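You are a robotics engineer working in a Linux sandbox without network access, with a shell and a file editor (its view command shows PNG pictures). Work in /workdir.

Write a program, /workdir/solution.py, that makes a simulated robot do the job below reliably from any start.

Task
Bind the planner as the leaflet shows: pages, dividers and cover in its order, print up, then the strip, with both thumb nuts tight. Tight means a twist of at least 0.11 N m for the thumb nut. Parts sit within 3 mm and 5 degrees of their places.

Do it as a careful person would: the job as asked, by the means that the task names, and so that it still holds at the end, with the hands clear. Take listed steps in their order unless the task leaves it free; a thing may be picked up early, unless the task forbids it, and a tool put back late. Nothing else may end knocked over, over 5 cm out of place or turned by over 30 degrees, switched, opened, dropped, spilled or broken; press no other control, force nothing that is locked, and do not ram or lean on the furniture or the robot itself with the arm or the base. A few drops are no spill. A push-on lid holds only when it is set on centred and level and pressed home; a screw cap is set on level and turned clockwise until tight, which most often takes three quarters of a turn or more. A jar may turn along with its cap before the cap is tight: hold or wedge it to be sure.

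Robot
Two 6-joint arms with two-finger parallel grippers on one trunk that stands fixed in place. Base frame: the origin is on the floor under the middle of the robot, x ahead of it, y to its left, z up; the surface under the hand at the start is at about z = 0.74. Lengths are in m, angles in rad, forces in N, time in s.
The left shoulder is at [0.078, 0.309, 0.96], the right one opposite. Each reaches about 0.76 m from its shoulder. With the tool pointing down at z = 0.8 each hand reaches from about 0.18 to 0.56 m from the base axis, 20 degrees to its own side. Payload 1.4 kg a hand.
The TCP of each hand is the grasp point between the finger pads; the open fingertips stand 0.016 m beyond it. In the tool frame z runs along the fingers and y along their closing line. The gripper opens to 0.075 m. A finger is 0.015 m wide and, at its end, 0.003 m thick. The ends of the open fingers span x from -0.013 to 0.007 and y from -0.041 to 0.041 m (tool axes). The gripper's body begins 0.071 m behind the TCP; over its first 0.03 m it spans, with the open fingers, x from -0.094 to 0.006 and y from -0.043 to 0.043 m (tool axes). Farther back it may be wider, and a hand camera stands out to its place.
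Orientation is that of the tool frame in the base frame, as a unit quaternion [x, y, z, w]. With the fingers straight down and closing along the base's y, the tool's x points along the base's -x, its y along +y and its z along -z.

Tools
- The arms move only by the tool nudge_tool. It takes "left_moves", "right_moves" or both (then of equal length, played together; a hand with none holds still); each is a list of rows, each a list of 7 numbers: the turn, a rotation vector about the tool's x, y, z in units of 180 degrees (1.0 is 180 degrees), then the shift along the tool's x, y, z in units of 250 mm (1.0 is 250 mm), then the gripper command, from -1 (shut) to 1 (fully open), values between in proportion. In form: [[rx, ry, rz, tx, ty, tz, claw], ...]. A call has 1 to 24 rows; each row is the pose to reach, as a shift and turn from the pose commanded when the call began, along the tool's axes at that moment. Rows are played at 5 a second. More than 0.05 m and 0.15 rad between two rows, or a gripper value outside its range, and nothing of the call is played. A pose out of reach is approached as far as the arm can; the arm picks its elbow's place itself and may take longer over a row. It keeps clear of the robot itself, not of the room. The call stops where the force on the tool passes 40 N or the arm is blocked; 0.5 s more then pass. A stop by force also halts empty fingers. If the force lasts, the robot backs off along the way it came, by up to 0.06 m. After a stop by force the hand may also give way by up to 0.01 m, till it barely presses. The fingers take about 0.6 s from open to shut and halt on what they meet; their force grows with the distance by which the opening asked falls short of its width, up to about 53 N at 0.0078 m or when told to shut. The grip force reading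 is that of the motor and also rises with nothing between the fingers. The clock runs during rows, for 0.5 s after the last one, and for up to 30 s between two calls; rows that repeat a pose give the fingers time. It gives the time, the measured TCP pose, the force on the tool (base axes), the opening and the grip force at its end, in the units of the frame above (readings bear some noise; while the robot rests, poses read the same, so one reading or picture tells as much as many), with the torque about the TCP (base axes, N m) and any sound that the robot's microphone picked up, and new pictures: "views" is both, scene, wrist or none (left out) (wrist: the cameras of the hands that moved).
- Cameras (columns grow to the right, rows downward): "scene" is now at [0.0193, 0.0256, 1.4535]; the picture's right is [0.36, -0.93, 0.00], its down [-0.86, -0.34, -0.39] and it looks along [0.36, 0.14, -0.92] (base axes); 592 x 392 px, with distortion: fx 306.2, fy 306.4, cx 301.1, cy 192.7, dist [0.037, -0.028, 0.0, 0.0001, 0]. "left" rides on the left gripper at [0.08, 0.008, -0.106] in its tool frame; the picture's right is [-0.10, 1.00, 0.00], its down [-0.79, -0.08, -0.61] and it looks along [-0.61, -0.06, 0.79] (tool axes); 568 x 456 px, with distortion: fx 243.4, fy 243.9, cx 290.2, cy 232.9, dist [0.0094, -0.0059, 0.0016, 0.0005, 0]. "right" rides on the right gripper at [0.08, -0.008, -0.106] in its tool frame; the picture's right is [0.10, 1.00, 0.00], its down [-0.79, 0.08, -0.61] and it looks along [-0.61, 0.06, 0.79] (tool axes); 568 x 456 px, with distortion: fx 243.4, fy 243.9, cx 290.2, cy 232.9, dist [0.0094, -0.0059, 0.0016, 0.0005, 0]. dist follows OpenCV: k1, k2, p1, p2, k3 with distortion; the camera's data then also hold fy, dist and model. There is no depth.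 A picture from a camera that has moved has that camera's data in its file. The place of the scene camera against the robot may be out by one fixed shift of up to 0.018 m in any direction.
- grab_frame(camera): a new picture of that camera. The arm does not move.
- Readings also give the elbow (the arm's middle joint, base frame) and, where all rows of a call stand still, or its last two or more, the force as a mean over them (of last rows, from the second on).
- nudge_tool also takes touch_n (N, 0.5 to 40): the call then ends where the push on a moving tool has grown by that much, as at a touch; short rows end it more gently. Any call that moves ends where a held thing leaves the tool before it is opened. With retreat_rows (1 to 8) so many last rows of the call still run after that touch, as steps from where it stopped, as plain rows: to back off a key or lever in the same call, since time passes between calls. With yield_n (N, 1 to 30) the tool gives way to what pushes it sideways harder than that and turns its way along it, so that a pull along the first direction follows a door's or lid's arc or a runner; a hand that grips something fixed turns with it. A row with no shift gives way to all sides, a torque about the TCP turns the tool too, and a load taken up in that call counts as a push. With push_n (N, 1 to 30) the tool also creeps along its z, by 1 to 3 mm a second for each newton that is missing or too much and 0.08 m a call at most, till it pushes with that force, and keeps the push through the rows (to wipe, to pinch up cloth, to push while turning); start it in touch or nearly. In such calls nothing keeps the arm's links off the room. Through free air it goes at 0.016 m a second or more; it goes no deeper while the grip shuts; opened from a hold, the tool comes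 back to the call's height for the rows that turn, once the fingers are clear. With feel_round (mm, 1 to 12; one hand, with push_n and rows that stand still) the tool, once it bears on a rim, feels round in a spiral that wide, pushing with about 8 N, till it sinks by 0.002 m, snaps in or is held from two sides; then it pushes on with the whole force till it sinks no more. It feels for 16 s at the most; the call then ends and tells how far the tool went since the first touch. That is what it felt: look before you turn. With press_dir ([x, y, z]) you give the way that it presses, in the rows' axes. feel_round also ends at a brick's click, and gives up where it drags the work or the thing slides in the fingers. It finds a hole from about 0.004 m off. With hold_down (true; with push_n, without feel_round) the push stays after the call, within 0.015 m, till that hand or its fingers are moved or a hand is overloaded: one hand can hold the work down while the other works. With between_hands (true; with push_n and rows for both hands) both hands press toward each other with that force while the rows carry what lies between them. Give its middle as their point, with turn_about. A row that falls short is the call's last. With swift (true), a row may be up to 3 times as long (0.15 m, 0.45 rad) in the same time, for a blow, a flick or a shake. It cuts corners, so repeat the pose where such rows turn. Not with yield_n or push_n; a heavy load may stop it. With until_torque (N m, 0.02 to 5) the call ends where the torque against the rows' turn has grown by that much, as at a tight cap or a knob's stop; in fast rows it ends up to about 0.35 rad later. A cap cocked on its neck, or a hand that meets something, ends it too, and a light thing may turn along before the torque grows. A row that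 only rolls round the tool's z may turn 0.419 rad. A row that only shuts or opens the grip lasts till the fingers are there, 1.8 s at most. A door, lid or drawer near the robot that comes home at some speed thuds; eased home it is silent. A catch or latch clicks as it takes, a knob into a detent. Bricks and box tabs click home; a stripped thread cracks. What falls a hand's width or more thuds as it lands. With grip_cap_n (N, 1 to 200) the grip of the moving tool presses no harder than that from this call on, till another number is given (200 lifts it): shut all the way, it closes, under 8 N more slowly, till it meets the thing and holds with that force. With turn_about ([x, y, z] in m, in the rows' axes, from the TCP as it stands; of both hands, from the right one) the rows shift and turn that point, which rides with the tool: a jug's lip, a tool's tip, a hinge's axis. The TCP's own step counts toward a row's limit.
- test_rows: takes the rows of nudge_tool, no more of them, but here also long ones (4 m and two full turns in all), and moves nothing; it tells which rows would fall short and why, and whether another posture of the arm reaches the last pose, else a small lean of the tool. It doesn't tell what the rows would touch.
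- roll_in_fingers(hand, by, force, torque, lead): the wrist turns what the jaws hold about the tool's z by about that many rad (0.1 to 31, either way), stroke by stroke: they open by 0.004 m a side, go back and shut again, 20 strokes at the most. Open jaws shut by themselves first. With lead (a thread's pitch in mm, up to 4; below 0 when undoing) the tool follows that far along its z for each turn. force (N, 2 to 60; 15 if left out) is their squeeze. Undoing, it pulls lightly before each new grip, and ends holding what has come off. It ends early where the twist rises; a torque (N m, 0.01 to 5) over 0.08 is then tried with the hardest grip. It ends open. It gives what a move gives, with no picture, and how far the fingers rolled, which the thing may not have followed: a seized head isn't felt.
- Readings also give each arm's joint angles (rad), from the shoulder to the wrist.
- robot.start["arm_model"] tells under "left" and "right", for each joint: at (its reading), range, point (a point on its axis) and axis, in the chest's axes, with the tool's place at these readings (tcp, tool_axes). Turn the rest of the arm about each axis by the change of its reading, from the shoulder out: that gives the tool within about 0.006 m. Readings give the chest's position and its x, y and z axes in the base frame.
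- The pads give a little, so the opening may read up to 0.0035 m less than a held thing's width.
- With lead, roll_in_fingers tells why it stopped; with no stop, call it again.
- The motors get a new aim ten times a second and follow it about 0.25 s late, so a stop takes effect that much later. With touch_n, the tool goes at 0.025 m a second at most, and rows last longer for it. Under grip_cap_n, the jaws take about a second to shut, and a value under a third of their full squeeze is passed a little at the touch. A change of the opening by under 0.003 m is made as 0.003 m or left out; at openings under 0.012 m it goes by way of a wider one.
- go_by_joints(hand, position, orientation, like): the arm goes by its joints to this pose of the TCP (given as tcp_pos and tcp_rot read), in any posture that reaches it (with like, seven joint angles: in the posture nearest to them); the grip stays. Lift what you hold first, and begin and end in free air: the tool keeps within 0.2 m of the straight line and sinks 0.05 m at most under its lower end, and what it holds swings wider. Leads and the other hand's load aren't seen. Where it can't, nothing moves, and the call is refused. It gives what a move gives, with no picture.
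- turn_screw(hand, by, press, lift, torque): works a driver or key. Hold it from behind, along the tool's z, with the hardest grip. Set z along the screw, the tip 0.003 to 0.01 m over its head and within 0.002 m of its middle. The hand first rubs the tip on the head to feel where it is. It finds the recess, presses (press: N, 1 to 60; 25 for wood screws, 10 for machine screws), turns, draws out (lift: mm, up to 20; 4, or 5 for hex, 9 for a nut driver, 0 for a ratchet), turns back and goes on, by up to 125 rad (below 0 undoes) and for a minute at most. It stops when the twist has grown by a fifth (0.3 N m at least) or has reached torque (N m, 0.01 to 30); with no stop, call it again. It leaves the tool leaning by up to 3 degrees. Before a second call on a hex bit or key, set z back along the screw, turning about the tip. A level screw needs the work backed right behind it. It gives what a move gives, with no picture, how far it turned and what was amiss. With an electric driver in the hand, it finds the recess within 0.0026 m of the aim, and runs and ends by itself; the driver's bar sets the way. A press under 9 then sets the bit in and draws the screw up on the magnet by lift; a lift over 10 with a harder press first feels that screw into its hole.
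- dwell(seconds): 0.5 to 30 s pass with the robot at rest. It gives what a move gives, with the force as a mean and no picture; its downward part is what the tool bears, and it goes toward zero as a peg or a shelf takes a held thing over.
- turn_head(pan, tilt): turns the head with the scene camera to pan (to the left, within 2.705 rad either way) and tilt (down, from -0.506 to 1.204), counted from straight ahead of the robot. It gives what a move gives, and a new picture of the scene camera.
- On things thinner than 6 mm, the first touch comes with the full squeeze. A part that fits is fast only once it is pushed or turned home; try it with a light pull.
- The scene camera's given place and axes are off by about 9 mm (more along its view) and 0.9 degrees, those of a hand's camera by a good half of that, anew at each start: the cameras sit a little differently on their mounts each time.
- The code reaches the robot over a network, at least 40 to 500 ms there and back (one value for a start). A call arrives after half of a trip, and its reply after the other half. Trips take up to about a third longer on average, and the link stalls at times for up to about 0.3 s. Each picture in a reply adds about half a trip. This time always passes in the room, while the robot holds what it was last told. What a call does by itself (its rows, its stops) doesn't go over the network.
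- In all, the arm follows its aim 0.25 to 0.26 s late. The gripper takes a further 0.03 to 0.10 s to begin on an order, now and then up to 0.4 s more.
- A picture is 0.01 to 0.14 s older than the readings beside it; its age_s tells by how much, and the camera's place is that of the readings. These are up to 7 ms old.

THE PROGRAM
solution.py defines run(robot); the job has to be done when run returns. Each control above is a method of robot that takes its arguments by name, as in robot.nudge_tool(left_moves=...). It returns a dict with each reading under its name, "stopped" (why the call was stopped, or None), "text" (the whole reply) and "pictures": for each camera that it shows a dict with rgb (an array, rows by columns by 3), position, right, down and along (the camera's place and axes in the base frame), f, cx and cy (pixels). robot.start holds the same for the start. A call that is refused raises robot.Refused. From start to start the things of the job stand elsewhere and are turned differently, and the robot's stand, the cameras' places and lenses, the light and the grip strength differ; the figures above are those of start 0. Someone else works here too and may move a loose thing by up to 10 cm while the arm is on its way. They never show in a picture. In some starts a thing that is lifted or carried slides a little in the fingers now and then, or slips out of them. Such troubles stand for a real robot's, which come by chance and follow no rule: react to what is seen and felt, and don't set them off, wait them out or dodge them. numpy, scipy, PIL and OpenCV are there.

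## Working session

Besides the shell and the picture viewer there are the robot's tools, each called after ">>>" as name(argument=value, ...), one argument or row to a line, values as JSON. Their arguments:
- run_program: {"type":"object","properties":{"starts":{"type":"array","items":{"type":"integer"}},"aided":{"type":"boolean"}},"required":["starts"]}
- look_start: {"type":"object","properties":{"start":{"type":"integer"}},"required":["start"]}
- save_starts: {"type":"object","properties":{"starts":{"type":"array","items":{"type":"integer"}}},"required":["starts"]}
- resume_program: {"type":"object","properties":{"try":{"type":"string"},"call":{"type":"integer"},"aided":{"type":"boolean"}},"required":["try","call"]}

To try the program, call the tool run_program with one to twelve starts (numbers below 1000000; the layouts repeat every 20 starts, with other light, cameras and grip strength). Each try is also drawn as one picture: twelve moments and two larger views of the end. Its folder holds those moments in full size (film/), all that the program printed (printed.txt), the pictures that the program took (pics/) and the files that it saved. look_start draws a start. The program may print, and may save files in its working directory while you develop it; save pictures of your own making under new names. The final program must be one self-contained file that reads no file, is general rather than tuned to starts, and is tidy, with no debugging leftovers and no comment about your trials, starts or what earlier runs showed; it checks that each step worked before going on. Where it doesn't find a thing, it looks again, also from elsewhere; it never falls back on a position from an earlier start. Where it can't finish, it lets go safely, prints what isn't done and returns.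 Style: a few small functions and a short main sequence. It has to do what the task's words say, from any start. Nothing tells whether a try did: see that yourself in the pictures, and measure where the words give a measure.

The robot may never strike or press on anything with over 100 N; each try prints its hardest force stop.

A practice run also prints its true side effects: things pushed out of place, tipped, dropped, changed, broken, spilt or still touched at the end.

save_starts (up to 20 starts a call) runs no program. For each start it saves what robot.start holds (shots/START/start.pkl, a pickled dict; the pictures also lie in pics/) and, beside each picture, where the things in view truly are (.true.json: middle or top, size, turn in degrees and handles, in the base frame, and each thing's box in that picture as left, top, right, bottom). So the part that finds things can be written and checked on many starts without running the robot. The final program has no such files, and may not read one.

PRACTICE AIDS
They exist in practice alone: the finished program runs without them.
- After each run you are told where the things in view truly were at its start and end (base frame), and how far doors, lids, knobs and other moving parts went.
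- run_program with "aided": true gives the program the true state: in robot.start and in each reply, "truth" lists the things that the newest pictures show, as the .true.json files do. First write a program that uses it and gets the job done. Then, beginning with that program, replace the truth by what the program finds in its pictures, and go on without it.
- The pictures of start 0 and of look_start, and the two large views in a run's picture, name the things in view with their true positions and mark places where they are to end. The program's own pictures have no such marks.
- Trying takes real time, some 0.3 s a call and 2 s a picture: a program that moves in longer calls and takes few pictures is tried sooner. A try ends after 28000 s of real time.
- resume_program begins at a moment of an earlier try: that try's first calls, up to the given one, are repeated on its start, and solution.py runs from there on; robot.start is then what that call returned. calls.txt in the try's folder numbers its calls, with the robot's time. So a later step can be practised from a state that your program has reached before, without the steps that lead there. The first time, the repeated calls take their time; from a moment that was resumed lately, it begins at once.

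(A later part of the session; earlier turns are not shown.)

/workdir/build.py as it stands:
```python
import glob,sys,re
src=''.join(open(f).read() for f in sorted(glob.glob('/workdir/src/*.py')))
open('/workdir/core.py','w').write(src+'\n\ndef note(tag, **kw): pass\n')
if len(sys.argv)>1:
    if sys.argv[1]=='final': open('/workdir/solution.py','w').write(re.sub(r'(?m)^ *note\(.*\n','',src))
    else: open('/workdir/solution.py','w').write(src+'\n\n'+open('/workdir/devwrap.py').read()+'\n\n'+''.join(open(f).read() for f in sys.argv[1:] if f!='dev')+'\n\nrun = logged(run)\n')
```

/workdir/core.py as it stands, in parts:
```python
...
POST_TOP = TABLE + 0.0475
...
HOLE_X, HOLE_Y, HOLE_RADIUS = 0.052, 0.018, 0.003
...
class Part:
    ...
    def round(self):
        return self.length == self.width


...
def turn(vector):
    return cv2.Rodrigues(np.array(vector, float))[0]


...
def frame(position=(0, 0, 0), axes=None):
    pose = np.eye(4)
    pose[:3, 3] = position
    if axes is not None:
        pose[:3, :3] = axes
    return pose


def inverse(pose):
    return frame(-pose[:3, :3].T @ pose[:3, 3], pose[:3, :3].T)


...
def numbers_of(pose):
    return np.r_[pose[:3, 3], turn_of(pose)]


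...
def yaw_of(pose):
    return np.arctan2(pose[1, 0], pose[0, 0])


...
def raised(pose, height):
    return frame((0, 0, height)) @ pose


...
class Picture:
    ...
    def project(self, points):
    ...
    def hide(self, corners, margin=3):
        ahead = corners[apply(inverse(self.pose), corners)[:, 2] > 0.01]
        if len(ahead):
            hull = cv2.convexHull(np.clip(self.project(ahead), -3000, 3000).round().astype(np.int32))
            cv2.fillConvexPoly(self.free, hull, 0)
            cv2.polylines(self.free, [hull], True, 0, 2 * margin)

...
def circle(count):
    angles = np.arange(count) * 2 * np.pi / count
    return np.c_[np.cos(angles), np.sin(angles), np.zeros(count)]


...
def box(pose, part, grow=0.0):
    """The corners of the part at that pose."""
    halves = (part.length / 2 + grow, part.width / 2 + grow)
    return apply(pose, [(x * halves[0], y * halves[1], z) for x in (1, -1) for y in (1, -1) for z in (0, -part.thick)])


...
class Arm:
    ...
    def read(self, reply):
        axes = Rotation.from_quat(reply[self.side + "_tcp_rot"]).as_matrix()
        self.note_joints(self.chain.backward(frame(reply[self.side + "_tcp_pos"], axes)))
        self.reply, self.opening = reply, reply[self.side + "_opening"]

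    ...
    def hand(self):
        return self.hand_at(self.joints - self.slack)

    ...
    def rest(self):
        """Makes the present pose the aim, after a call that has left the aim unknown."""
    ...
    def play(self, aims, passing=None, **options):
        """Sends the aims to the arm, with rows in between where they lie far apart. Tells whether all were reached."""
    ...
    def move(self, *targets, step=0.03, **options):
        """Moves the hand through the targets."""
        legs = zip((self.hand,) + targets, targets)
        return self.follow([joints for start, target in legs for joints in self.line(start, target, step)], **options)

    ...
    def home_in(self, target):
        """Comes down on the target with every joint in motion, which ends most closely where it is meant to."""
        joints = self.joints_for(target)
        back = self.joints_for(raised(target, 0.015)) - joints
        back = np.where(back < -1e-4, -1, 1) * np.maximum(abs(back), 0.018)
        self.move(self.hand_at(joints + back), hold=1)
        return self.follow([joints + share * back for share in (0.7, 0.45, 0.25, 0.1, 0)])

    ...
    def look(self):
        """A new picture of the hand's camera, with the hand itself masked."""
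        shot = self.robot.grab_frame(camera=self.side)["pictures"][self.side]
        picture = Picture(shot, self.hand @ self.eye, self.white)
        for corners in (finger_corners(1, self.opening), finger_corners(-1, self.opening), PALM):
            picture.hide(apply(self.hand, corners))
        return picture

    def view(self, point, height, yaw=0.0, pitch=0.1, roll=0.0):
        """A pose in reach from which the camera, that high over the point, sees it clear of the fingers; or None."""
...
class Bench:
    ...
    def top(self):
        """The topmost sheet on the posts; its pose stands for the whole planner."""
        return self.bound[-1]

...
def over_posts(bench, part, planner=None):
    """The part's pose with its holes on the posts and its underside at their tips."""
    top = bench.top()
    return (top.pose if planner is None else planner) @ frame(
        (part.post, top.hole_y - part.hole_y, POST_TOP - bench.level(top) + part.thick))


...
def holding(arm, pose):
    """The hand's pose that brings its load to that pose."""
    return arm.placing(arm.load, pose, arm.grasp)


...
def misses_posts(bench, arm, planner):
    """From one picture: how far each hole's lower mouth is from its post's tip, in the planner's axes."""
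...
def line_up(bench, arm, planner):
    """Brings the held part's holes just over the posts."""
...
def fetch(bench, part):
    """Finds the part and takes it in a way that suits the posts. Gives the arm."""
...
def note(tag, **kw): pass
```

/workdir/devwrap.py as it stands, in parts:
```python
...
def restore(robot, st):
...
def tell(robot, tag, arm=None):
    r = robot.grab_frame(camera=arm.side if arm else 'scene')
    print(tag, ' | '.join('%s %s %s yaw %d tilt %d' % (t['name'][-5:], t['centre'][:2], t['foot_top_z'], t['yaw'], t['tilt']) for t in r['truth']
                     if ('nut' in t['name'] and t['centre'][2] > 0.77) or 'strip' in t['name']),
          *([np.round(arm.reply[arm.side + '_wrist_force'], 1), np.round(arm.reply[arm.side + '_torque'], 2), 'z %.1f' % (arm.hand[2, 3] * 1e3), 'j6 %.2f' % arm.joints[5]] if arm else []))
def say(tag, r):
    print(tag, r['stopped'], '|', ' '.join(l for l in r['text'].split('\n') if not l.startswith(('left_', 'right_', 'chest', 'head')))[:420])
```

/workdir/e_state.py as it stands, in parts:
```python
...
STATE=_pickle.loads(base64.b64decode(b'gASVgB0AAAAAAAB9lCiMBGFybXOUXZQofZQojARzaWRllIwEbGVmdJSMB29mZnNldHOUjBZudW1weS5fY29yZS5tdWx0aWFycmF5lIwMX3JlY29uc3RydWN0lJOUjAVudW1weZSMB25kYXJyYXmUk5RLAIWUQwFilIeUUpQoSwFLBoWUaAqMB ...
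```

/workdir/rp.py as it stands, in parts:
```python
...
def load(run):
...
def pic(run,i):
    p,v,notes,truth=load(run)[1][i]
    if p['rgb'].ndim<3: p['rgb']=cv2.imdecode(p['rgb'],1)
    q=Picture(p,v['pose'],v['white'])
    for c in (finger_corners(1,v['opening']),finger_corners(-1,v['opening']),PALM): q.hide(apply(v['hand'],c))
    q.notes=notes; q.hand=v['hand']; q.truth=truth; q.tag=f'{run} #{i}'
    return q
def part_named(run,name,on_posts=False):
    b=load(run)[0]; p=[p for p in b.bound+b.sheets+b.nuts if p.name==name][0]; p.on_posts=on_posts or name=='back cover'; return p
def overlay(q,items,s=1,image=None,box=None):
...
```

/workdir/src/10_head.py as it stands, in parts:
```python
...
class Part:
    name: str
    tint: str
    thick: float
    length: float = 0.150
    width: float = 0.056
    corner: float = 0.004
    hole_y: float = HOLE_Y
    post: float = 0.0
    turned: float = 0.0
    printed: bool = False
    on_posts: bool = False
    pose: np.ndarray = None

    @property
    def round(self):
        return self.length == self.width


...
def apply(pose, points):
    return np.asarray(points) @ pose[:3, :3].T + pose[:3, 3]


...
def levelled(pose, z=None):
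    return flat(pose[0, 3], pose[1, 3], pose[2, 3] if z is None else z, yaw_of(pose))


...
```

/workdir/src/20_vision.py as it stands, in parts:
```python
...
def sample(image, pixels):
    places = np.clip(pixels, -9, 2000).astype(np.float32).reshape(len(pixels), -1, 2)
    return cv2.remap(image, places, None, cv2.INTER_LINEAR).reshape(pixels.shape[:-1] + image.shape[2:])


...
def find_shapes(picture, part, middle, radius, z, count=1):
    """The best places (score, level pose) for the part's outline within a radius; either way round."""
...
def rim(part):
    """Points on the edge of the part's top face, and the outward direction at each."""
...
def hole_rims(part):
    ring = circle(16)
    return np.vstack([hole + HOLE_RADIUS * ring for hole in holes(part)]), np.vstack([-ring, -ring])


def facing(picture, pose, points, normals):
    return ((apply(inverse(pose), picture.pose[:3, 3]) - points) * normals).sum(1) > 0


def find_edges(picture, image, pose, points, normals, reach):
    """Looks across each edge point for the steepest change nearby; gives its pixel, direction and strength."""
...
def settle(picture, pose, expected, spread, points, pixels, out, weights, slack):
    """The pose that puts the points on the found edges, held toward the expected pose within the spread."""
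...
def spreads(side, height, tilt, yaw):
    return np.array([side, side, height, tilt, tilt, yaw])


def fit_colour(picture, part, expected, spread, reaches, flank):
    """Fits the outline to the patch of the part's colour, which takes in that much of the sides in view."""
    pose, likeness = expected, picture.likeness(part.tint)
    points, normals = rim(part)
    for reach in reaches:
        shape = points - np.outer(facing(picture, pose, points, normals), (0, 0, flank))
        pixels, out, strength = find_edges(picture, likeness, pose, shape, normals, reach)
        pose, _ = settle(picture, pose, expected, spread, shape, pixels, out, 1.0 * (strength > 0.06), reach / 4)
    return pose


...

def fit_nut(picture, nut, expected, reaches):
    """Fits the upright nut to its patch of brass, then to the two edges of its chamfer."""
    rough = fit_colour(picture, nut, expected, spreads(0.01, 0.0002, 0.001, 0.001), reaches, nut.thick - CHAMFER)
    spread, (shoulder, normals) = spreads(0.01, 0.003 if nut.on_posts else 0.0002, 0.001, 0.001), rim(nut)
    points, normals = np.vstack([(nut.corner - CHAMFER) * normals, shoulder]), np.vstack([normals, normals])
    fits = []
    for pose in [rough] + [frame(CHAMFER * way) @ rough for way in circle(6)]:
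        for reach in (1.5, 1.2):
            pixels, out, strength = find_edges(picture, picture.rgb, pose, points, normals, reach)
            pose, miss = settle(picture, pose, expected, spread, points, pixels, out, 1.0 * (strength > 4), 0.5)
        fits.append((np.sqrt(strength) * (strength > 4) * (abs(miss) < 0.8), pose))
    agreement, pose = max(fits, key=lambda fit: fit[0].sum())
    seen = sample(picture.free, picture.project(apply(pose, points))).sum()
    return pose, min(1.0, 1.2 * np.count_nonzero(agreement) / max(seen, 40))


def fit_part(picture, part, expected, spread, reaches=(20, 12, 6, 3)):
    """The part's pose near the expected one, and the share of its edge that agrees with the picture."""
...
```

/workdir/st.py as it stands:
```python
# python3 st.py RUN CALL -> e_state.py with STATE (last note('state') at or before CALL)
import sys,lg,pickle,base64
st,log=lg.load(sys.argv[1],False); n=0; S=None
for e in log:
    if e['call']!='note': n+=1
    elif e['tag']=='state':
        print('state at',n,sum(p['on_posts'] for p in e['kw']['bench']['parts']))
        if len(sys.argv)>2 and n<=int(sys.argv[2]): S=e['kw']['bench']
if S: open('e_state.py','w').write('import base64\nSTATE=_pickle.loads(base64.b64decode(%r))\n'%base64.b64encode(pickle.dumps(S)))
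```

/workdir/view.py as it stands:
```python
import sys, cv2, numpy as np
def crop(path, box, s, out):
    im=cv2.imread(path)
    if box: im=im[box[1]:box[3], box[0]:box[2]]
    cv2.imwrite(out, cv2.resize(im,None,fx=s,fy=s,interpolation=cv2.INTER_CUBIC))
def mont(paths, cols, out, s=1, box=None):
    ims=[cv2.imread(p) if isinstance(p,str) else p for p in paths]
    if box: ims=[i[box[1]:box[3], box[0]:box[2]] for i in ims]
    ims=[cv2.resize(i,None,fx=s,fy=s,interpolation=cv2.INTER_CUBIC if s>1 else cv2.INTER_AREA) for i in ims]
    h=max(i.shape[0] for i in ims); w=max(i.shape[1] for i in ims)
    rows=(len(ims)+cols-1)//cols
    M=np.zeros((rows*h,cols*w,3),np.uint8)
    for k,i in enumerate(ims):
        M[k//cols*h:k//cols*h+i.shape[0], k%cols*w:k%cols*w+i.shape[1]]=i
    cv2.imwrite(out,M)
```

```bash
cd /workdir; python3 st.py 032_start17 243 >/dev/null; cat > e13.py <<'E'
def run(robot):
    bench = restore(robot, STATE)
    nut = bench.nuts[1]
    arm = fetch(bench, nut)
    note('state', bench=bench)
    planner = bench.top().pose
    line_up(bench, arm, planner)
    note('state', bench=bench)
    off = turn((0, 0, yaw_of(arm.hand))) @ (0.0, 0.0028, 0.002)
    arm.home_in(frame(off) @ holding(arm, raised(over_posts(bench, nut), 0.002)))
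    print('miss', misses_posts(bench, arm, planner) * 1e3)
    tell(robot, 'before', arm)
    arm.play([arm.aim] * 10, push_n=12, feel_round=4)
    say('feel', arm.reply)
    tell(robot, 'felt', arm)
    arm.rest()
    arm.look()
    tell(robot, 'rest', arm)
    arm.move(raised(arm.hand, 0.01), step=0.004, learn=0)
    arm.look()
    tell(robot, 'pulled', arm)
E
python3 build.py e_state.py e13.py
```

```text
(no output)
```

>>> resume_program(
  try="019_start17",
  call=1,
  aided=true,
)

```text
start 17: the program ran to its end; ended at 255 s after 92 calls; force stops 0; side effects: none; picture: runs/033_start17/film.png
truly, at the start (base frame, m): planner back cover middle [0.383, 0.189, 0.764], turned 137.0 degrees; green page block middle [0.304, 0.507, 0.756], turned 9.0 degrees; green divider middle [0.295, -0.156, 0.753], turned -4.0 degrees; yellow page block middle [0.317, 0.42, 0.756], turned 9.0 degrees; yellow divider middle [0.307, 0.02, 0.753], turned -4.0 degrees; pink page block middle [0.29, 0.594, 0.756], turned 9.0 degrees; pink divider middle [0.301, -0.068, 0.753], turned -4.0 degrees; planner front cover middle [0.452, 0.53, 0.753], turned -81.0 degrees; binding strip middle [0.445, -0.128, 0.754], turned -94.0 degrees; thumb nut middle [0.432, -0.015, 0.751], turned -94.0 degrees; thumb nut middle [0.472, 0.002, 0.751], turned -174.0 degrees; brown divider tray middle [0.353, -0.072, 0.746], turned -94.0 degrees; grey page tray middle [0.358, 0.515, 0.746], turned -81.0 degrees
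truly, at the end (base frame, m): planner back cover middle [0.383, 0.189, 0.764], turned 137.0 degrees; green page block middle [0.304, 0.507, 0.756], turned 9.0 degrees; green divider middle [0.294, -0.154, 0.753], turned -4.0 degrees; yellow page block middle [0.317, 0.42, 0.756], turned 9.0 degrees; yellow divider middle [0.307, 0.02, 0.753], turned -4.0 degrees; pink page block middle [0.29, 0.594, 0.756], turned 9.0 degrees; pink divider middle [0.301, -0.068, 0.753], turned -4.0 degrees; planner front cover middle [0.452, 0.53, 0.753], turned -81.0 degrees; binding strip middle [0.445, -0.128, 0.754], turned -94.0 degrees; thumb nut middle [0.301, -0.157, 0.761], turned -167.0 degrees; thumb nut middle [0.472, 0.002, 0.751], turned -174.0 degrees; brown divider tray middle [0.353, -0.072, 0.746], turned -94.0 degrees; grey page tray middle [0.358, 0.515, 0.746], turned -81.0 degrees; planner leaflet middle [0.643, 0.226, 0.873], turned -91.0 degrees; lilac notebook cover middle [0.825, -0.131, 0.767], turned to -0.0 degrees (shut 0.0, open 185.0); lilac notebook middle [0.824, -0.131, 0.753], turned 4.0 degrees
truly, parts that move: lilac notebook cover turns from 0 (shut) to 185 (open) degrees: -0 at the start, -0 to -0 on the way, -0 at the end; three-sticker case lid turns from 0 (shut) to 175 (open) degrees: -0 at the start, -0 to -0 on the way, -0 at the end; pink notebook cover turns from 0 (shut) to 185 (open) degrees: -0 at the start, -0 to -0 on the way, -0 at the end; four-sticker case lid turns from 0 (shut) to 175 (open) degrees: -0 at the start, -0 to -0 on the way, -0 at the end; four-sticker case catch turns from 0 (shut) to 80 (open) degrees: -0 at the start, -0 to -0 on the way, -0 at the end; flowered notebook cover turns from 0 (shut) to 185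 (open) degrees: -0 at the start, -0 to -0 on the way, -0 at the end
run:1470 > fetch:1230 > measure_planner:1163 > locate:862 Missing('the strip was not found')
calls 92 cpu 62
```

>>> resume_program(
  try="032_start17",
  call=643,
  aided=true,
)

```text
start 17: the program ran to its end; ended at 1703 s after 63 calls; force stops 0; side effects: pl nut1 is still touched; picture: runs/034_start17/film.png
truly, at the start (base frame, m): planner back cover middle [0.383, 0.189, 0.764], turned 137.0 degrees; green page block middle [0.304, 0.507, 0.756], turned 9.0 degrees; green divider middle [0.295, -0.156, 0.753], turned -4.0 degrees; yellow page block middle [0.317, 0.42, 0.756], turned 9.0 degrees; yellow divider middle [0.307, 0.02, 0.753], turned -4.0 degrees; pink page block middle [0.29, 0.594, 0.756], turned 9.0 degrees; pink divider middle [0.301, -0.068, 0.753], turned -4.0 degrees; planner front cover middle [0.452, 0.53, 0.753], turned -81.0 degrees; binding strip middle [0.445, -0.128, 0.754], turned -94.0 degrees; thumb nut middle [0.432, -0.015, 0.751], turned -94.0 degrees; thumb nut middle [0.472, 0.002, 0.751], turned -174.0 degrees; brown divider tray middle [0.353, -0.072, 0.746], turned -94.0 degrees; grey page tray middle [0.358, 0.515, 0.746], turned -81.0 degrees
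truly, at the end (base frame, m): planner back cover middle [0.247, 0.179, 0.764], turned -119.0 degrees; green page block middle [0.247, 0.179, 0.747], turned -119.0 degrees; green divider middle [0.245, 0.173, 0.752], turned -119.0 degrees; yellow page block middle [0.247, 0.178, 0.757], turned -119.0 degrees; yellow divider middle [0.244, 0.174, 0.762], turned -119.0 degrees; pink page block middle [0.247, 0.179, 0.767], turned -119.0 degrees; pink divider middle [0.245, 0.174, 0.772], turned -119.0 degrees; planner front cover middle [0.247, 0.179, 0.774], turned -119.0 degrees; binding strip middle [0.262, 0.17, 0.777], turned 61.0 degrees; thumb nut middle [0.288, 0.215, 0.786], turned -59.0 degrees; thumb nut middle [0.239, 0.121, 0.803], turned -16.0 degrees; brown divider tray middle [0.355, -0.075, 0.746], turned -94.0 degrees; grey page tray middle [0.358, 0.515, 0.746], turned -81.0 degrees; planner leaflet middle [0.643, 0.226, 0.873], turned -91.0 degrees
truly, parts that move: lilac notebook cover turns from 0 (shut) to 185 (open) degrees: -0 at the start, -0 to -0 on the way, -0 at the end
miss [[2.1327 2.7532 1.9881]]
before strip [0.262, 0.169] [0.774, 0.78] yaw 61 tilt 0 | b nut [0.288, 0.215] [0.78, 0.793] yaw -59 tilt 0 | b nut [0.239, 0.121] [0.792, 0.806] yaw -18 tilt 1 [-1.2 -0.8  0.7] [ 0.   -0.03 -0.01] z 792.8 j6 0.02
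feel None | t: 1698.2 right joints allow a turn about the tool's z of: [2.094, -0.524] the right tool went since the first touch: [-0.0005, -0.0011, -0.0026]
felt strip [0.262, 0.17] [0.774, 0.78] yaw 61 tilt 0 | b nut [0.288, 0.215] [0.78, 0.793] yaw -59 tilt 0 | b nut [0.239, 0.121] [0.786, 0.802] yaw -16 tilt 6 [-0.7 -6.4  5.5] [ 0.08  0.04 -0.02] z 785.7 j6 0.03
rest strip [0.262, 0.17] [0.774, 0.78] yaw 61 tilt 0 | b nut [0.288, 0.215] [0.78, 0.793] yaw -59 tilt 0 | b nut [0.239, 0.121] [0.786, 0.802] yaw -16 tilt 6 [-0.9  1.   1.9] [ 0.03 -0.02 -0.02] z 786.8 j6 0.02
pulled strip [0.262, 0.17] [0.774, 0.78] yaw 61 tilt 0 | b nut [0.288, 0.215] [0.78, 0.793] yaw -59 tilt 0 | b nut [0.239, 0.121] [0.795, 0.811] yaw -16 tilt 6 [-0.2 -0.4 -0.7] [ 0.02  0.02 -0.01] z 796.8 j6 0.02
calls 63 cpu 13
```

```bash
cd /workdir; cat > t28.py <<'E'
from rp import *
import sys
ims=[]
for a in sys.argv[1:]:
    run,idx=a.split(':')
    for i in idx.split(','):
        q=pic(run,int(i)); n=[f for f in q.notes if f['tag']=='sight'][0]['kw']; p=part_named(run,n['name'],True)
        u=q.project(n['pose'][:3,3]); u=np.clip(u,(130,130),(438,326))
        ims.append(overlay(q,[(p,n['pose'])],3,box=(u[0]-130,u[1]-130,u[0]+130,u[1]+130)))
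mont(ims,2,'v/b.png',1)
E
rm -f v/b.png; python3 t28.py 032_start17:54,55
```

```text
(no output)
```

View /workdir/v/b.png

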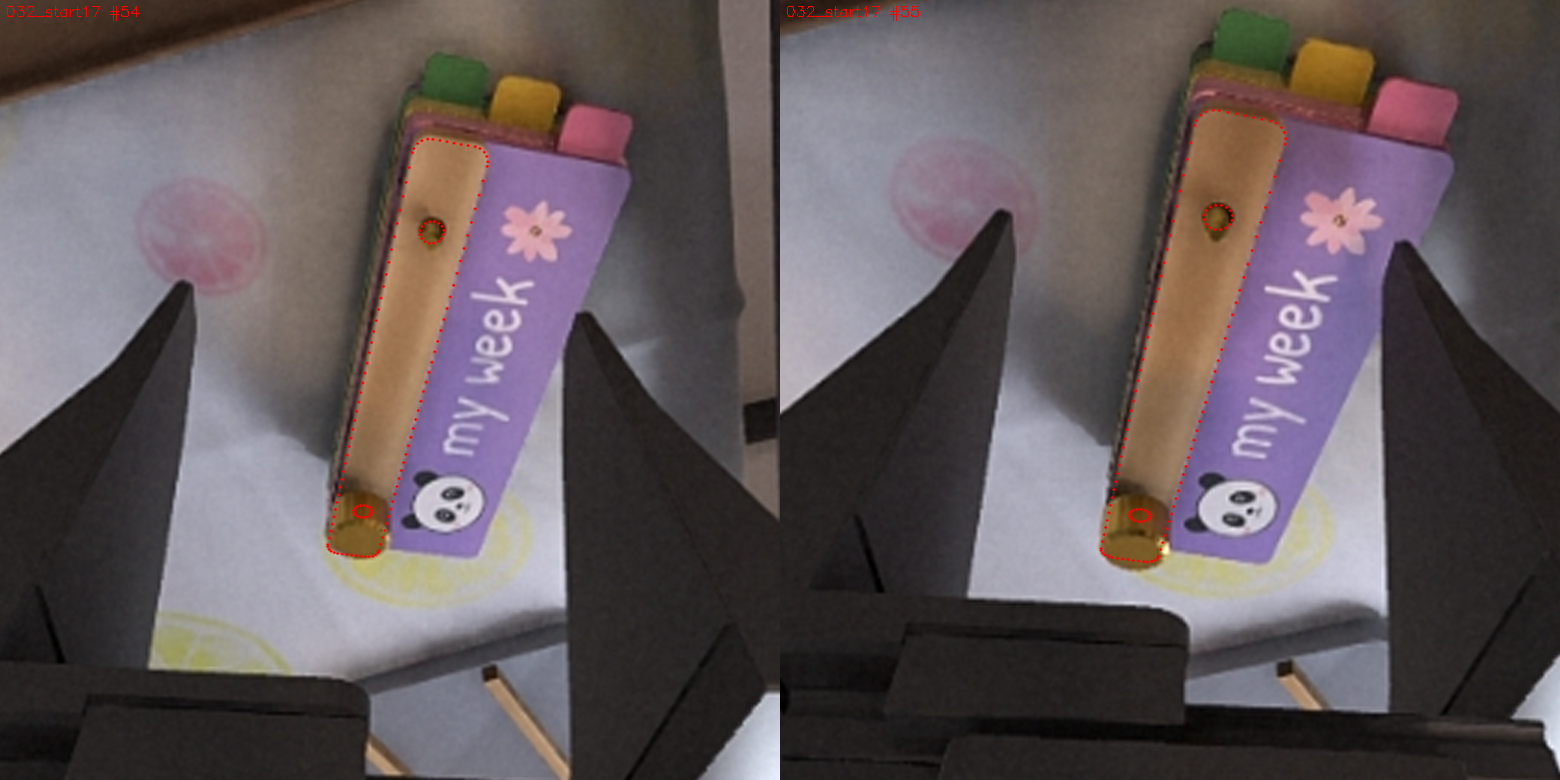

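```bash
cd /workdir; cp -r src src_034; python3 - <<'E'
import re
p='src/20_vision.py'; s=open(p).read()
old=s[s.index('def fit_colour('):s.index('def fit_nut(')]
new='''def faces(part):
    """The faces that show where the part is, as (tint, thickness, edge points, outward directions)."""
    found = [(part.tint, part.thick, *rim(part))]
    if part.rests_on is not None:
        points, normals = rim(part.rests_on)
        points = points + (0, part.hole_y - part.rests_on.hole_y, -part.thick)
        shown = points[:, 1] < -part.width / 2 - 0.003
        found.append((part.rests_on.tint, part.rests_on.thick, points[shown], normals[shown]))
    return found


def fit_colour(picture, part, expected, spread, reaches, flank):
    """Fits the outline to the patch of the part's colour, which takes in that much of the sides in view."""
    pose, patches = expected, [(picture.likeness(tint), *face) for tint, *face in faces(part)]
    for reach in reaches:
        found = []
        for likeness, thick, points, normals in patches:
            shape = points - np.outer(facing(picture, pose, points, normals), (0, 0, flank * thick / part.thick))
            found.append((shape, *find_edges(picture, likeness, pose, shape, normals, reach)))
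        shape, pixels, out, strength = map(np.concatenate, zip(*found))
        pose, _ = settle(picture, pose, expected, spread, shape, pixels, out, 1.0 * (strength > 0.06), reach / 4)
    return pose


def fit_edges(picture, part, pose, expected, spread):
    """Refines the pose on the top face's edges. Gives it with the share of seen edge points that agree."""
    edges = [face[1:] for face in faces(part)] + ([] if part.on_posts else [(part.thick, *hole_rims(part))])
    down, points, normals = map(np.vstack, zip(*[(0 * p + (0, 0, -thick), p, n) for thick, p, n in edges]))
    for reach in (2.5, 1.5):
        top, foot = (picture.project(apply(pose, p)) for p in (points, points + down))
        pixels, out, _ = find_edges(picture, picture.rgb, pose, points, normals, reach)
        flank = facing(picture, pose, points, normals) * abs(((foot - top) * out).sum(1))
        shape = points + down / 2 * ((flank > 0) & (flank < 2.5))[:, None]
        pixels, out, strength = find_edges(picture, picture.rgb, pose, shape, normals, reach)
        weights = (strength > 4) / (1 + np.minimum(flank, 2))
        pose, miss = settle(picture, pose, expected, spread, shape, pixels, out, weights, 0.35)
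    seen = sample(picture.free, top) > 0.99
    return pose, ((abs(miss) < 0.8) & (strength > 4)).sum() / max(seen.sum(), 20)


'''
s=s.replace(old,new); open(p,'w').write(s)
p='src/10_head.py'; s=open(p).read()
s=s.replace("    pose: np.ndarray = None\n","    pose: np.ndarray = None\n    rests_on: \"Part\" = None\n"); open(p,'w').write(s)
E
python3 build.py; cat > t29.py <<'E'
from rp import *
import sys,glob,os
def truth_of(q,name): return next((t for t in q.truth or [] if t['name']==name),None)
for run in sys.argv[1:]:
    b,P,log=load(run)
    strip=part_named(run,'strip',True); cover=part_named(run,'front cover',True)
    for i,(p,v,notes,truth) in enumerate(P):
        n=[f['kw'] for f in notes if f['tag']=='sight' and f['kw']['name']=='strip']
        if not n or n[0]['pose'][2,3]<.77: continue
        q=pic(run,i); out=[]
        for under in (None,cover):
            strip.rests_on=under
            for dz in (-.003,.003):
                start=raised(levelled(n[0]['pose'],.78),dz)
                pose,share=fit_part(q,strip,start,spreads(0.01,0.004,0.01,0.05),reaches=(12,6,3))
                out.append('%.2f (%.1f %.1f %.1f)'%(share,*(pose[:3,3]*1e3-(0,0,740))))
        print(run,i,v['side'][0],'h%.0f'%(q.hand[2,3]*1e3-787),' '.join(out))
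E
ls runs | tail -32 | tr '\n' ' '; python3 t29.py 032_start17 034_start17 029_start17 026_start17
```

```text
017_start0 018_start0 018_start12 018_start14 018_start17 018_start3 018_start4 018_start5 018_start7 019_start0 019_start12 019_start14 019_start17 019_start3 019_start4 019_start5 019_start7 020_start5 021_start5 022_start17 023_start17 024_start17 025_start17 026_start17 027_start17 028_start17 029_start17 030_start17 031_start17 032_start17 033_start17 034_start17 032_start17 8 l h40 0.97 (279.0 189.5 39.2) 0.98 (278.9 189.5 39.4) 0.81 (279.8 190.5 38.3) 0.81 (279.8 190.5 38.4)
032_start17 9 l h3 0.97 (278.8 190.2 39.7) 0.97 (278.7 190.2 39.8) 0.84 (279.7 191.2 38.8) 0.85 (279.6 191.3 39.0)
032_start17 54 r h37 0.87 (261.8 173.7 42.6) 0.89 (261.8 173.3 43.6) 0.91 (262.1 174.1 42.6) 0.91 (262.1 174.0 42.9)
032_start17 55 r h5 0.79 (260.3 173.2 42.8) 0.78 (260.3 172.7 44.3) 0.81 (261.0 174.4 43.2) 0.81 (261.0 174.4 43.4)
034_start17 8 r h37 0.84 (261.8 173.9 43.0) 0.86 (261.7 173.5 43.9) 0.89 (262.1 174.4 42.9) 0.87 (262.1 174.3 43.1)
034_start17 9 r h6 0.81 (260.3 173.4 42.4) 0.79 (260.3 172.8 43.9) 0.82 (261.1 174.5 43.2) 0.82 (261.1 174.5 43.3)
```

```bash
cd /workdir; cat > t30.py <<'E'
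from rp import *
import sys
for run in sys.argv[1:]:
    b,P,log=load(run)
    nut=part_named(run,'thumb nut',True); last=None
    for i,(p,v,notes,truth) in enumerate(P):
        tags=[f['tag'] for f in notes]
        n=[f['kw'] for f in notes if f['tag'] in('sight','load') and f['kw']['name']=='thumb nut']
        if not n or not('grasp' in tags or 'load' in tags): continue
        q=pic(run,i); out=[]
        for dz in (-.002,.002):
            start=levelled(q.hand,q.hand[2,3]+.0145+dz)
            pose,share=fit_nut(q,nut,start,(12,6,3))
            out.append('%.2f (%.1f %.1f %.1f)'%(share,*(apply(inverse(q.hand),pose[:3,3])*1e3)))
        T=[t for t in q.truth or [] if 'nut' in t['name'] and np.linalg.norm(np.array(t['centre'][:2])-q.hand[:2,3])<.02]
        print(run,i,v['side'][0],tags[:2],'hand z %.1f'%(q.hand[2,3]*1e3),' '.join(out),[t['foot_top_z'] for t in T])
E
python3 t30.py 032_start17 | cut -c1-170
```

```text
032_start17 5 l ['sight', 'grasp'] hand z 740.7 1.00 (1.5 2.9 -15.2) 1.00 (1.9 2.9 -15.8) [[0.744, 0.757]]
032_start17 6 l ['sight', 'grasp'] hand z 740.5 1.00 (1.5 2.9 -15.1) 1.00 (1.9 2.9 -15.7) [[0.744, 0.757]]
032_start17 12 l ['sight', 'grasp'] hand z 738.1 1.00 (-2.0 -1.4 -13.7) 1.00 (-1.6 -1.3 -14.3) [[0.74, 0.753]]
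032_start17 13 l ['sight', 'grasp'] hand z 736.9 1.00 (-0.3 -0.3 -14.4) 1.00 (0.5 -0.3 -15.6) [[0.74, 0.753]]
032_start17 14 l ['load', 'planner'] hand z 803.2 1.00 (0.5 -0.0 -14.6) 1.00 (1.2 0.0 -15.7) [[0.806, 0.82]]
032_start17 15 l ['load', 'planner'] hand z 789.0 1.00 (0.8 0.0 -15.1) 1.00 (1.6 0.0 -16.2) [[0.791, 0.805]]
032_start17 16 l ['load', 'planner'] hand z 789.6 1.00 (0.7 0.0 -14.9) 1.00 (1.3 0.0 -15.8) [[0.792, 0.805]]
032_start17 17 l ['load', 'planner'] hand z 783.8 1.00 (0.6 0.0 -14.7) 1.00 (1.3 0.1 -15.7) [[0.787, 0.801]]
032_start17 51 l ['sight', 'grasp'] hand z 740.9 1.00 (1.7 0.4 -15.1) 1.00 (2.2 0.4 -15.9) [[0.744, 0.757]]
032_start17 52 l ['sight', 'grasp'] hand z 740.5 1.00 (1.8 0.3 -15.2) 1.00 (2.2 0.4 -15.8) [[0.744, 0.757]]
032_start17 58 r ['sight', 'grasp'] hand z 742.6 1.00 (1.6 1.2 -15.3) 1.00 (2.1 1.2 -16.0) [[0.744, 0.757]]
032_start17 59 r ['sight', 'grasp'] hand z 742.6 1.00 (1.4 1.3 -14.9) 1.00 (2.0 1.2 -15.9) [[0.744, 0.757]]
032_start17 60 r ['load', 'planner'] hand z 808.0 1.00 (0.8 0.1 -14.5) 0.74 (1.7 -0.4 -15.7) [[0.806, 0.82]]
032_start17 61 r ['load', 'planner'] hand z 790.6 1.00 (0.7 0.2 -14.3) 1.00 (1.5 0.1 -15.4) [[0.79, 0.804]]
032_start17 62 r ['load', 'planner'] hand z 791.8 1.00 (0.6 0.1 -14.2) 1.00 (1.5 0.1 -15.5) [[0.791, 0.805]]
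032_start17 63 r ['load', 'planner'] hand z 789.7 1.00 (0.4 0.2 -13.9) 1.00 (1.2 0.1 -15.1) [[0.788, 0.802]]
032_start17 64 r ['load', 'planner'] hand z 791.2 1.00 (0.5 0.2 -14.0) 1.00 (1.4 0.1 -15.3) [[0.789, 0.804]]
032_start17 65 r ['load', 'planner'] hand z 789.9 1.00 (0.7 0.2 -14.3) 1.00 (1.6 0.1 -15.6) [[0.788, 0.802]]
032_start17 66 r ['load', 'planner'] hand z 784.5 1.00 (1.2 0.1 -14.9) 1.00 (2.0 0.1 -16.1) [[0.785, 0.798]]
032_start17 67 r ['load', 'trouble'] hand z 793.9 1.00 (-0.8 0.3 -12.5) 0.99 (0.3 0.3 -14.0) [[0.791, 0.806]]
```

```bash
cd /workdir; cat > t31.py <<'E'
from rp import *
import sys
def last_strip(run,i):
    for j in range(i,0,-1):
        for n in load(run)[1][j][2][::-1]:
            if n['tag']=='sight' and n['kw']['name']=='strip': return n['kw']['pose']
ims=[]
for run,idx,post in (('032_start17',(14,15,16,17),-HOLE_X),('032_start17',(60,61,64,65,66,67),HOLE_X),('034_start17',range(20,len(load('034_start17')[1])),HOLE_X)):
    strip=part_named(run,'strip',True); strip.rests_on=part_named(run,'front cover',True); nut=part_named(run,'thumb nut')
    for i in idx:
        q=pic(run,i); sp=last_strip(run,i)
        npose,ns=fit_nut(q,nut,levelled(q.hand,q.hand[2,3]+.0155),(16,10,6,3))
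        q.hide(box(npose,nut),2)
        out=[]
        for start in (sp,raised(sp,.006)):
            pose,share=fit_part(q,strip,start,spreads(0.004,0.006,0.05,0.05))
            tip=apply(pose,(post,0,POST_TOP-.78+nut.thick))
            ray=npose[:3,3]-q.pose[:3,3]
            m=npose[:3,3]+ray*(tip[2]-.0027-npose[2,3])/ray[2]-tip
            out.append('%.2f moved %s miss %.1f'%(share,(numbers_of(inverse(sp)@pose)*1e3).round(0),np.hypot(*m[:2])*1e3))
        T=[t for t in q.truth or [] if 'nut' in t['name'] and np.linalg.norm(np.array(t['centre'][:2])-q.hand[:2,3])<.02]
        print(run[:3],i,'%.2f'%ns,' | '.join(out),[t['foot_top_z'][0] for t in T])
E
python3 t31.py | cut -c1-190
```

```text
032 14 1.00 0.86 moved [ -2.   1.  -1. -12. -20. -10.] miss 12.3 | 0.84 moved [ -2.   1.  -1.  -8. -18.  -9.] miss 12.2 [0.806]
032 15 1.00 0.81 moved [ -2.   1.  -1. -11. -19. -11.] miss 6.2 | 0.83 moved [ -2.  -0.   0.  14. -11.  -8.] miss 6.3 [0.791]
032 16 1.00 0.85 moved [ -2.   1.  -1. -11. -21. -12.] miss 5.9 | 0.83 moved [ -2.   1.  -1.  -8. -22. -12.] miss 5.9 [0.792]
032 17 1.00 0.83 moved [ -2.   0.  -2. -12. -22. -10.] miss 3.2 | 0.83 moved [ -2.   0.  -2. -12. -20. -10.] miss 3.1 [0.787]
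032 60 0.98 0.86 moved [-2.  0. -1. -2. -1.  2.] miss 13.1 | 0.87 moved [-2.  0. -0.  7. -3.  2.] miss 12.7 [0.806]
032 61 1.00 0.85 moved [-1.  0. -2.  1. -7.  3.] miss 1.2 | 0.85 moved [-1.  0. -2.  7. -8.  3.] miss 0.9 [0.79]
032 64 1.00 0.84 moved [-2.  0. -1. -0. -1.  1.] miss 1.0 | 0.81 moved [-2.  0. -1.  6. -3.  1.] miss 1.2 [0.789]
032 65 1.00 0.89 moved [-2. -0. -1.  1. -2.  0.] miss 0.6 | 0.89 moved [-2.  0. -1.  4. -4.  1.] miss 0.6 [0.788]
032 66 1.00 0.83 moved [-1.  0. -3.  3. -3. -3.] miss 1.9 | 0.82 moved [-1.  0. -2. 11. -7. -1.] miss 2.4 [0.785]
032 67 0.94 0.82 moved [ -2.  -1.   3.   9. -51.  -4.] miss 1.4 | 0.82 moved [ -2.  -1.   4.  14. -53.  -3.] miss 1.7 [0.791]
034 20 0.63 0.76 moved [-2. -1. -1.  6.  2.  1.] miss 3.0 | 0.75 moved [-2. -0. -0. 14. -2.  2.] miss 3.4 [0.786]
034 21 0.72 0.79 moved [-2. -1.  0.  2.  0.  2.] miss 3.5 | 0.77 moved [-2. -0.  0.  8. -2.  3.] miss 3.7 [0.786]
034 22 0.57 0.76 moved [-2. -1. -0. -3.  2.  3.] miss 3.1 | 0.75 moved [-2. -1.  0.  4. -0.  3.] miss 3.4 [0.786]
034 23 0.63 0.80 moved [-2. -1.  1. -1.  2.  1.] miss 5.1 | 0.79 moved [-2. -1.  1.  5. -0.  1.] miss 4.8 [0.795]
034 24 0.58 0.82 moved [-2. -1. -1.  1. -1.  2.] miss 5.1 | 0.81 moved [-2. -1. -0.  7. -3.  2.] miss 4.8 [0.795]
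```

```bash
cd /workdir; cat > t32.py <<'E'
from rp import *
import sys
def last_strip(run,i):
    for j in range(i,0,-1):
        for n in load(run)[1][j][2][::-1]:
            if n['tag']=='sight' and n['kw']['name']=='strip': return n['kw']['pose']
ims=[]
for run,i,post in (('032_start17',55,HOLE_X),('032_start17',60,HOLE_X),('032_start17',9,-HOLE_X),('032_start17',14,-HOLE_X)):
    strip=part_named(run,'strip',True); q=pic(run,i); sp=last_strip(run,i)
    s=9; u=q.project(apply(sp,(post+np.sign(post)*.008,-.008,0))); x0,y0=np.int32(u-(45,40))
    im=cv2.resize(np.uint8(np.clip(q.rgb[y0:y0+80,x0:x0+90,::-1]*1.4,0,255)),None,fx=s,fy=s,interpolation=cv2.INTER_CUBIC)
    for under,col in ((None,(0,0,255)),(part_named(run,'front cover',True),(255,255,0))):
        strip.rests_on=under
        pose,share=fit_part(q,strip,sp,spreads(0.01,0.004,0.01,0.05),reaches=(12,6,3))
        pts=np.vstack([f[2] for f in faces(strip)]+[circle(12)*.0025+(post,0,.005),[(post,0,.0075)]])
        for w in q.project(apply(pose,pts)): cv2.circle(im,tuple(np.int32((w-(x0,y0)+.5)*s)),2,col,-1)
    ims.append(im)
mont(ims,2,'v/b.png',1)
E
rm -f v/b.png; python3 t32.py
```

```text
(no output)
```

View /workdir/v/b.png

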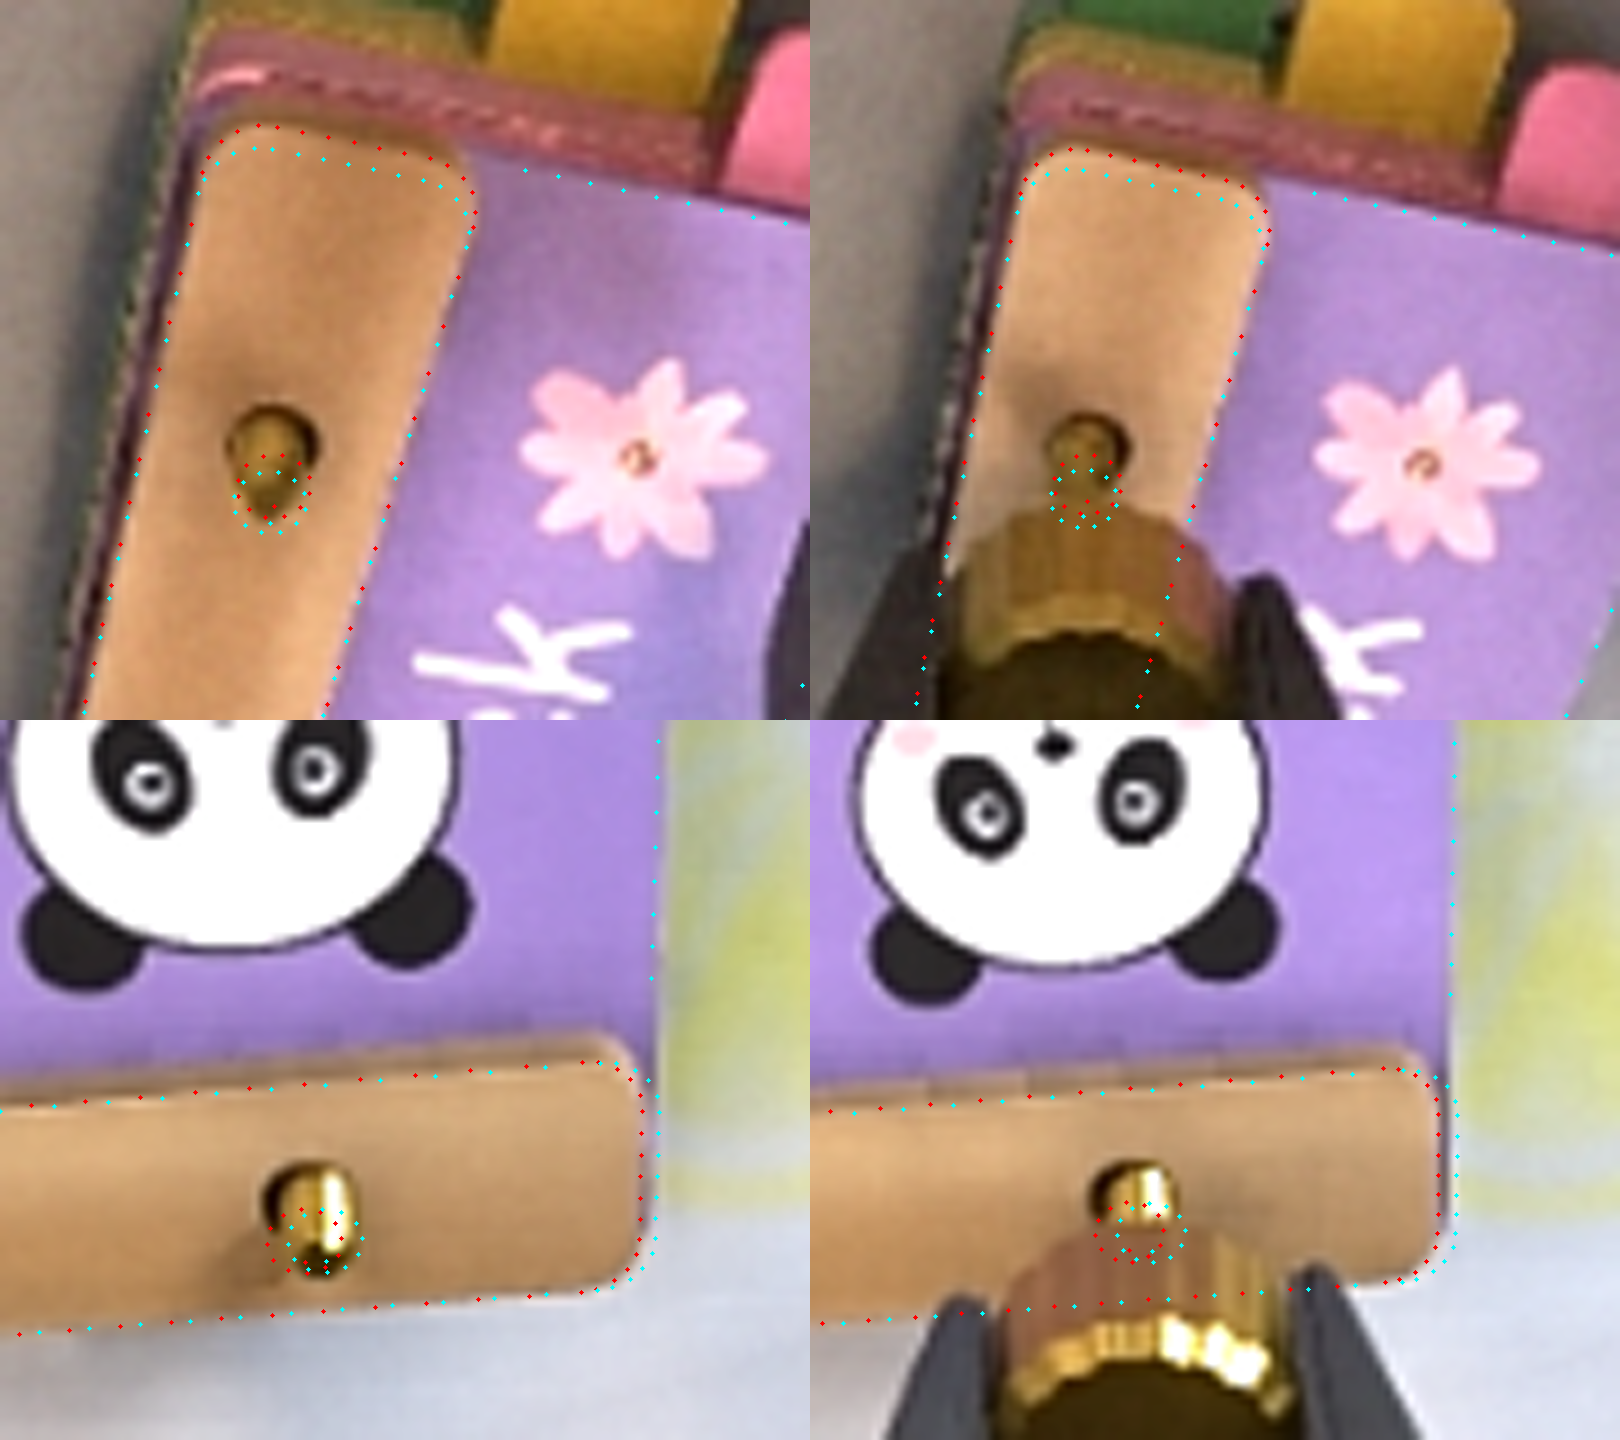

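```bash
cd /workdir; cp src_034/10_head.py src_034/20_vision.py src/; python3 build.py; cat > t31.py <<'E'
from rp import *
import sys
def last_strip(run,i):
    for j in range(i,0,-1):
        for n in load(run)[1][j][2][::-1]:
            if n['tag']=='sight' and n['kw']['name']=='strip': return n['kw']['pose']
for run,idx,post in (('032_start17',(15,16,17),-HOLE_X),('032_start17',(61,64,65,66,67),HOLE_X),('034_start17',(21,22,23,24),HOLE_X)):
    strip=part_named(run,'strip',True); nut=part_named(run,'thumb nut')
    for i in idx:
        q=pic(run,i); sp=last_strip(run,i)
        q.hide(box(levelled(q.hand,q.hand[2,3]+.0155),nut),2)
        out=[]
        for start in (sp,raised(sp,-.004),raised(sp,.005)):
            pose,share=fit_part(q,strip,start,spreads(0.004,0.006,0.05,0.05))
            out.append('%.2f px %s'%(share,q.project(apply(pose,(post,0,0))).round(1)))
        T=[t for t in q.truth or [] if 'nut' in t['name'] and np.linalg.norm(np.array(t['centre'][:2])-q.hand[:2,3])<.02]
        print(run[:3],i,' | '.join(out),[t['foot_top_z'][0] for t in T])
# nut on post or not
for run,i,post in (('032_start17',8,-1),('032_start17',8,1),('032_start17',9,-1),('032_start17',54,1),('032_start17',55,1),('032_start17',54,-1),('032_start17',18,-1),('032_start17',18,1),('032_start17',46,-1),('032_start17',46,1)):
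    q=pic(run,i); nut=part_named(run,'thumb nut',True)
    sp=[n['kw']['pose'] for n in q.notes if n['tag']=='strip' or n['tag']=='sight' and n['kw']['name']=='strip'][0]
    c=apply(sp,(post*HOLE_X,0,.016))
    score,p=find_shapes(q,nut,c[:2],.025,c[2])[0]
    print(i,post,'score %.2f'%score,'share %.2f'%fit_nut(q,nut,p,(12,6,3))[1])
E
python3 t31.py | cut -c1-190
```

```text
032 15 0.98 px [294.8 202.9] | 0.96 px [294.9 202.9] | 0.97 px [294.6 202.9] [0.791]
032 16 0.96 px [295.9 204. ] | 0.96 px [296. 204.] | 0.95 px [295.8 204. ] [0.792]
032 17 0.90 px [296.2 208.7] | 0.89 px [296.4 208.7] | 0.90 px [296.1 208.8] [0.787]
032 61 0.90 px [292.6 207.9] | 0.85 px [292.7 207.7] | 0.86 px [292.6 208. ] [0.79]
032 64 0.86 px [292.7 210.8] | 0.92 px [293.1 210.1] | 0.88 px [292.5 211.3] [0.789]
032 65 0.90 px [291.8 208.7] | 0.92 px [291.9 208.3] | 0.90 px [291.5 209.3] [0.788]
032 66 0.88 px [292.8 211.2] | 0.94 px [292.9 211. ] | 0.88 px [292.6 211.6] [0.785]
032 67 0.86 px [292.8 210.4] | 0.84 px [293.9 206.2] | 0.88 px [293.2 208.1] [0.791]
034 21 0.77 px [296.  215.4] | 0.94 px [296.5 214.2] | 0.81 px [295.7 215.9] [0.786]
034 22 0.75 px [296.1 215.2] | 0.94 px [296.5 214.2] | 0.86 px [295.8 215.8] [0.786]
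034 23 0.89 px [295.9 207.9] | 0.87 px [296.  207.8] | 0.89 px [295.9 208. ] [0.795]
034 24 0.89 px [295.9 207.8] | 0.91 px [296.  207.7] | 0.91 px [295.9 207.9] [0.795]
8 -1 score 0.09 share 0.53
8 1 score 0.11 share 0.51
9 -1 score 0.09 share 0.46
54 1 score 0.10 share 0.60
55 1 score 0.13 share 0.45
54 -1 score 0.64 share 1.00
18 -1 score 0.72 share 1.00
18 1 score 0.16 share 0.03
46 -1 score 0.80 share 0.97
46 1 score 0.14 share 0.00
```

```bash
cd /workdir; cat > t33.py <<'E'
from rp import *
import sys
def brass(q,nut,pose):
    px=q.project(apply(pose,np.vstack([r*nut.corner*circle(12) for r in (.3,.7)])))
    w=sample(q.free,px)
    return (sample(q.likeness('brass'),px)*w).sum()/max(w.sum(),1)
for run in ('032_start17','034_start17','031_start17','029_start17'):
    b,P,log=load(run); nut=part_named(run,'thumb nut'); out=[]
    for i,(p,v,notes,truth) in enumerate(P):
        for f in notes:
            if f['tag']=='sight' and f['kw']['name']=='thumb nut': out.append(brass(pic(run,i),nut,f['kw']['pose']))
            if f['tag']=='load' and f['kw']['name']=='thumb nut':
                q=pic(run,i); out.append(brass(q,nut,fit_nut(q,nut,levelled(q.hand,q.hand[2,3]+.0155),(16,10,6,3))[0]))
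    print(run,np.round(np.sort(out)[:8],2),len(out))
for run,i,post in (('032_start17',8,-1),('032_start17',8,1),('032_start17',9,-1),('032_start17',54,1),('032_start17',55,1)):
    q=pic(run,i); nut=part_named(run,'thumb nut',True)
    sp=[n['kw']['pose'] for n in q.notes if n['tag']=='strip' or n['tag']=='sight' and n['kw']['name']=='strip'][0]
    c=apply(sp,(post*HOLE_X,0,.016))
    score,p=find_shapes(q,nut,c[:2],.025,c[2])[0]
    print(i,post,'%.2f'%brass(q,nut,fit_nut(q,nut,p,(12,6,3))[0]),end='; ')
E
python3 t33.py | cut -c1-190
```

```text
032_start17 [0.87 0.87 0.87 0.88 0.88 0.88 0.89 0.89] 58
034_start17 [0.95 0.97 0.97 0.98 0.99 1.   1.   1.  ] 13
031_start17 [0.   0.   0.96 0.96 0.97 0.98 0.98 0.99] 8
029_start17 [0.93 0.93 0.94 0.94 0.94 0.95 0.95 0.95] 24
8 -1 0.10; 8 1 0.07; 9 -1 0.09; 54 1 0.10; 55 1 0.13; 
```

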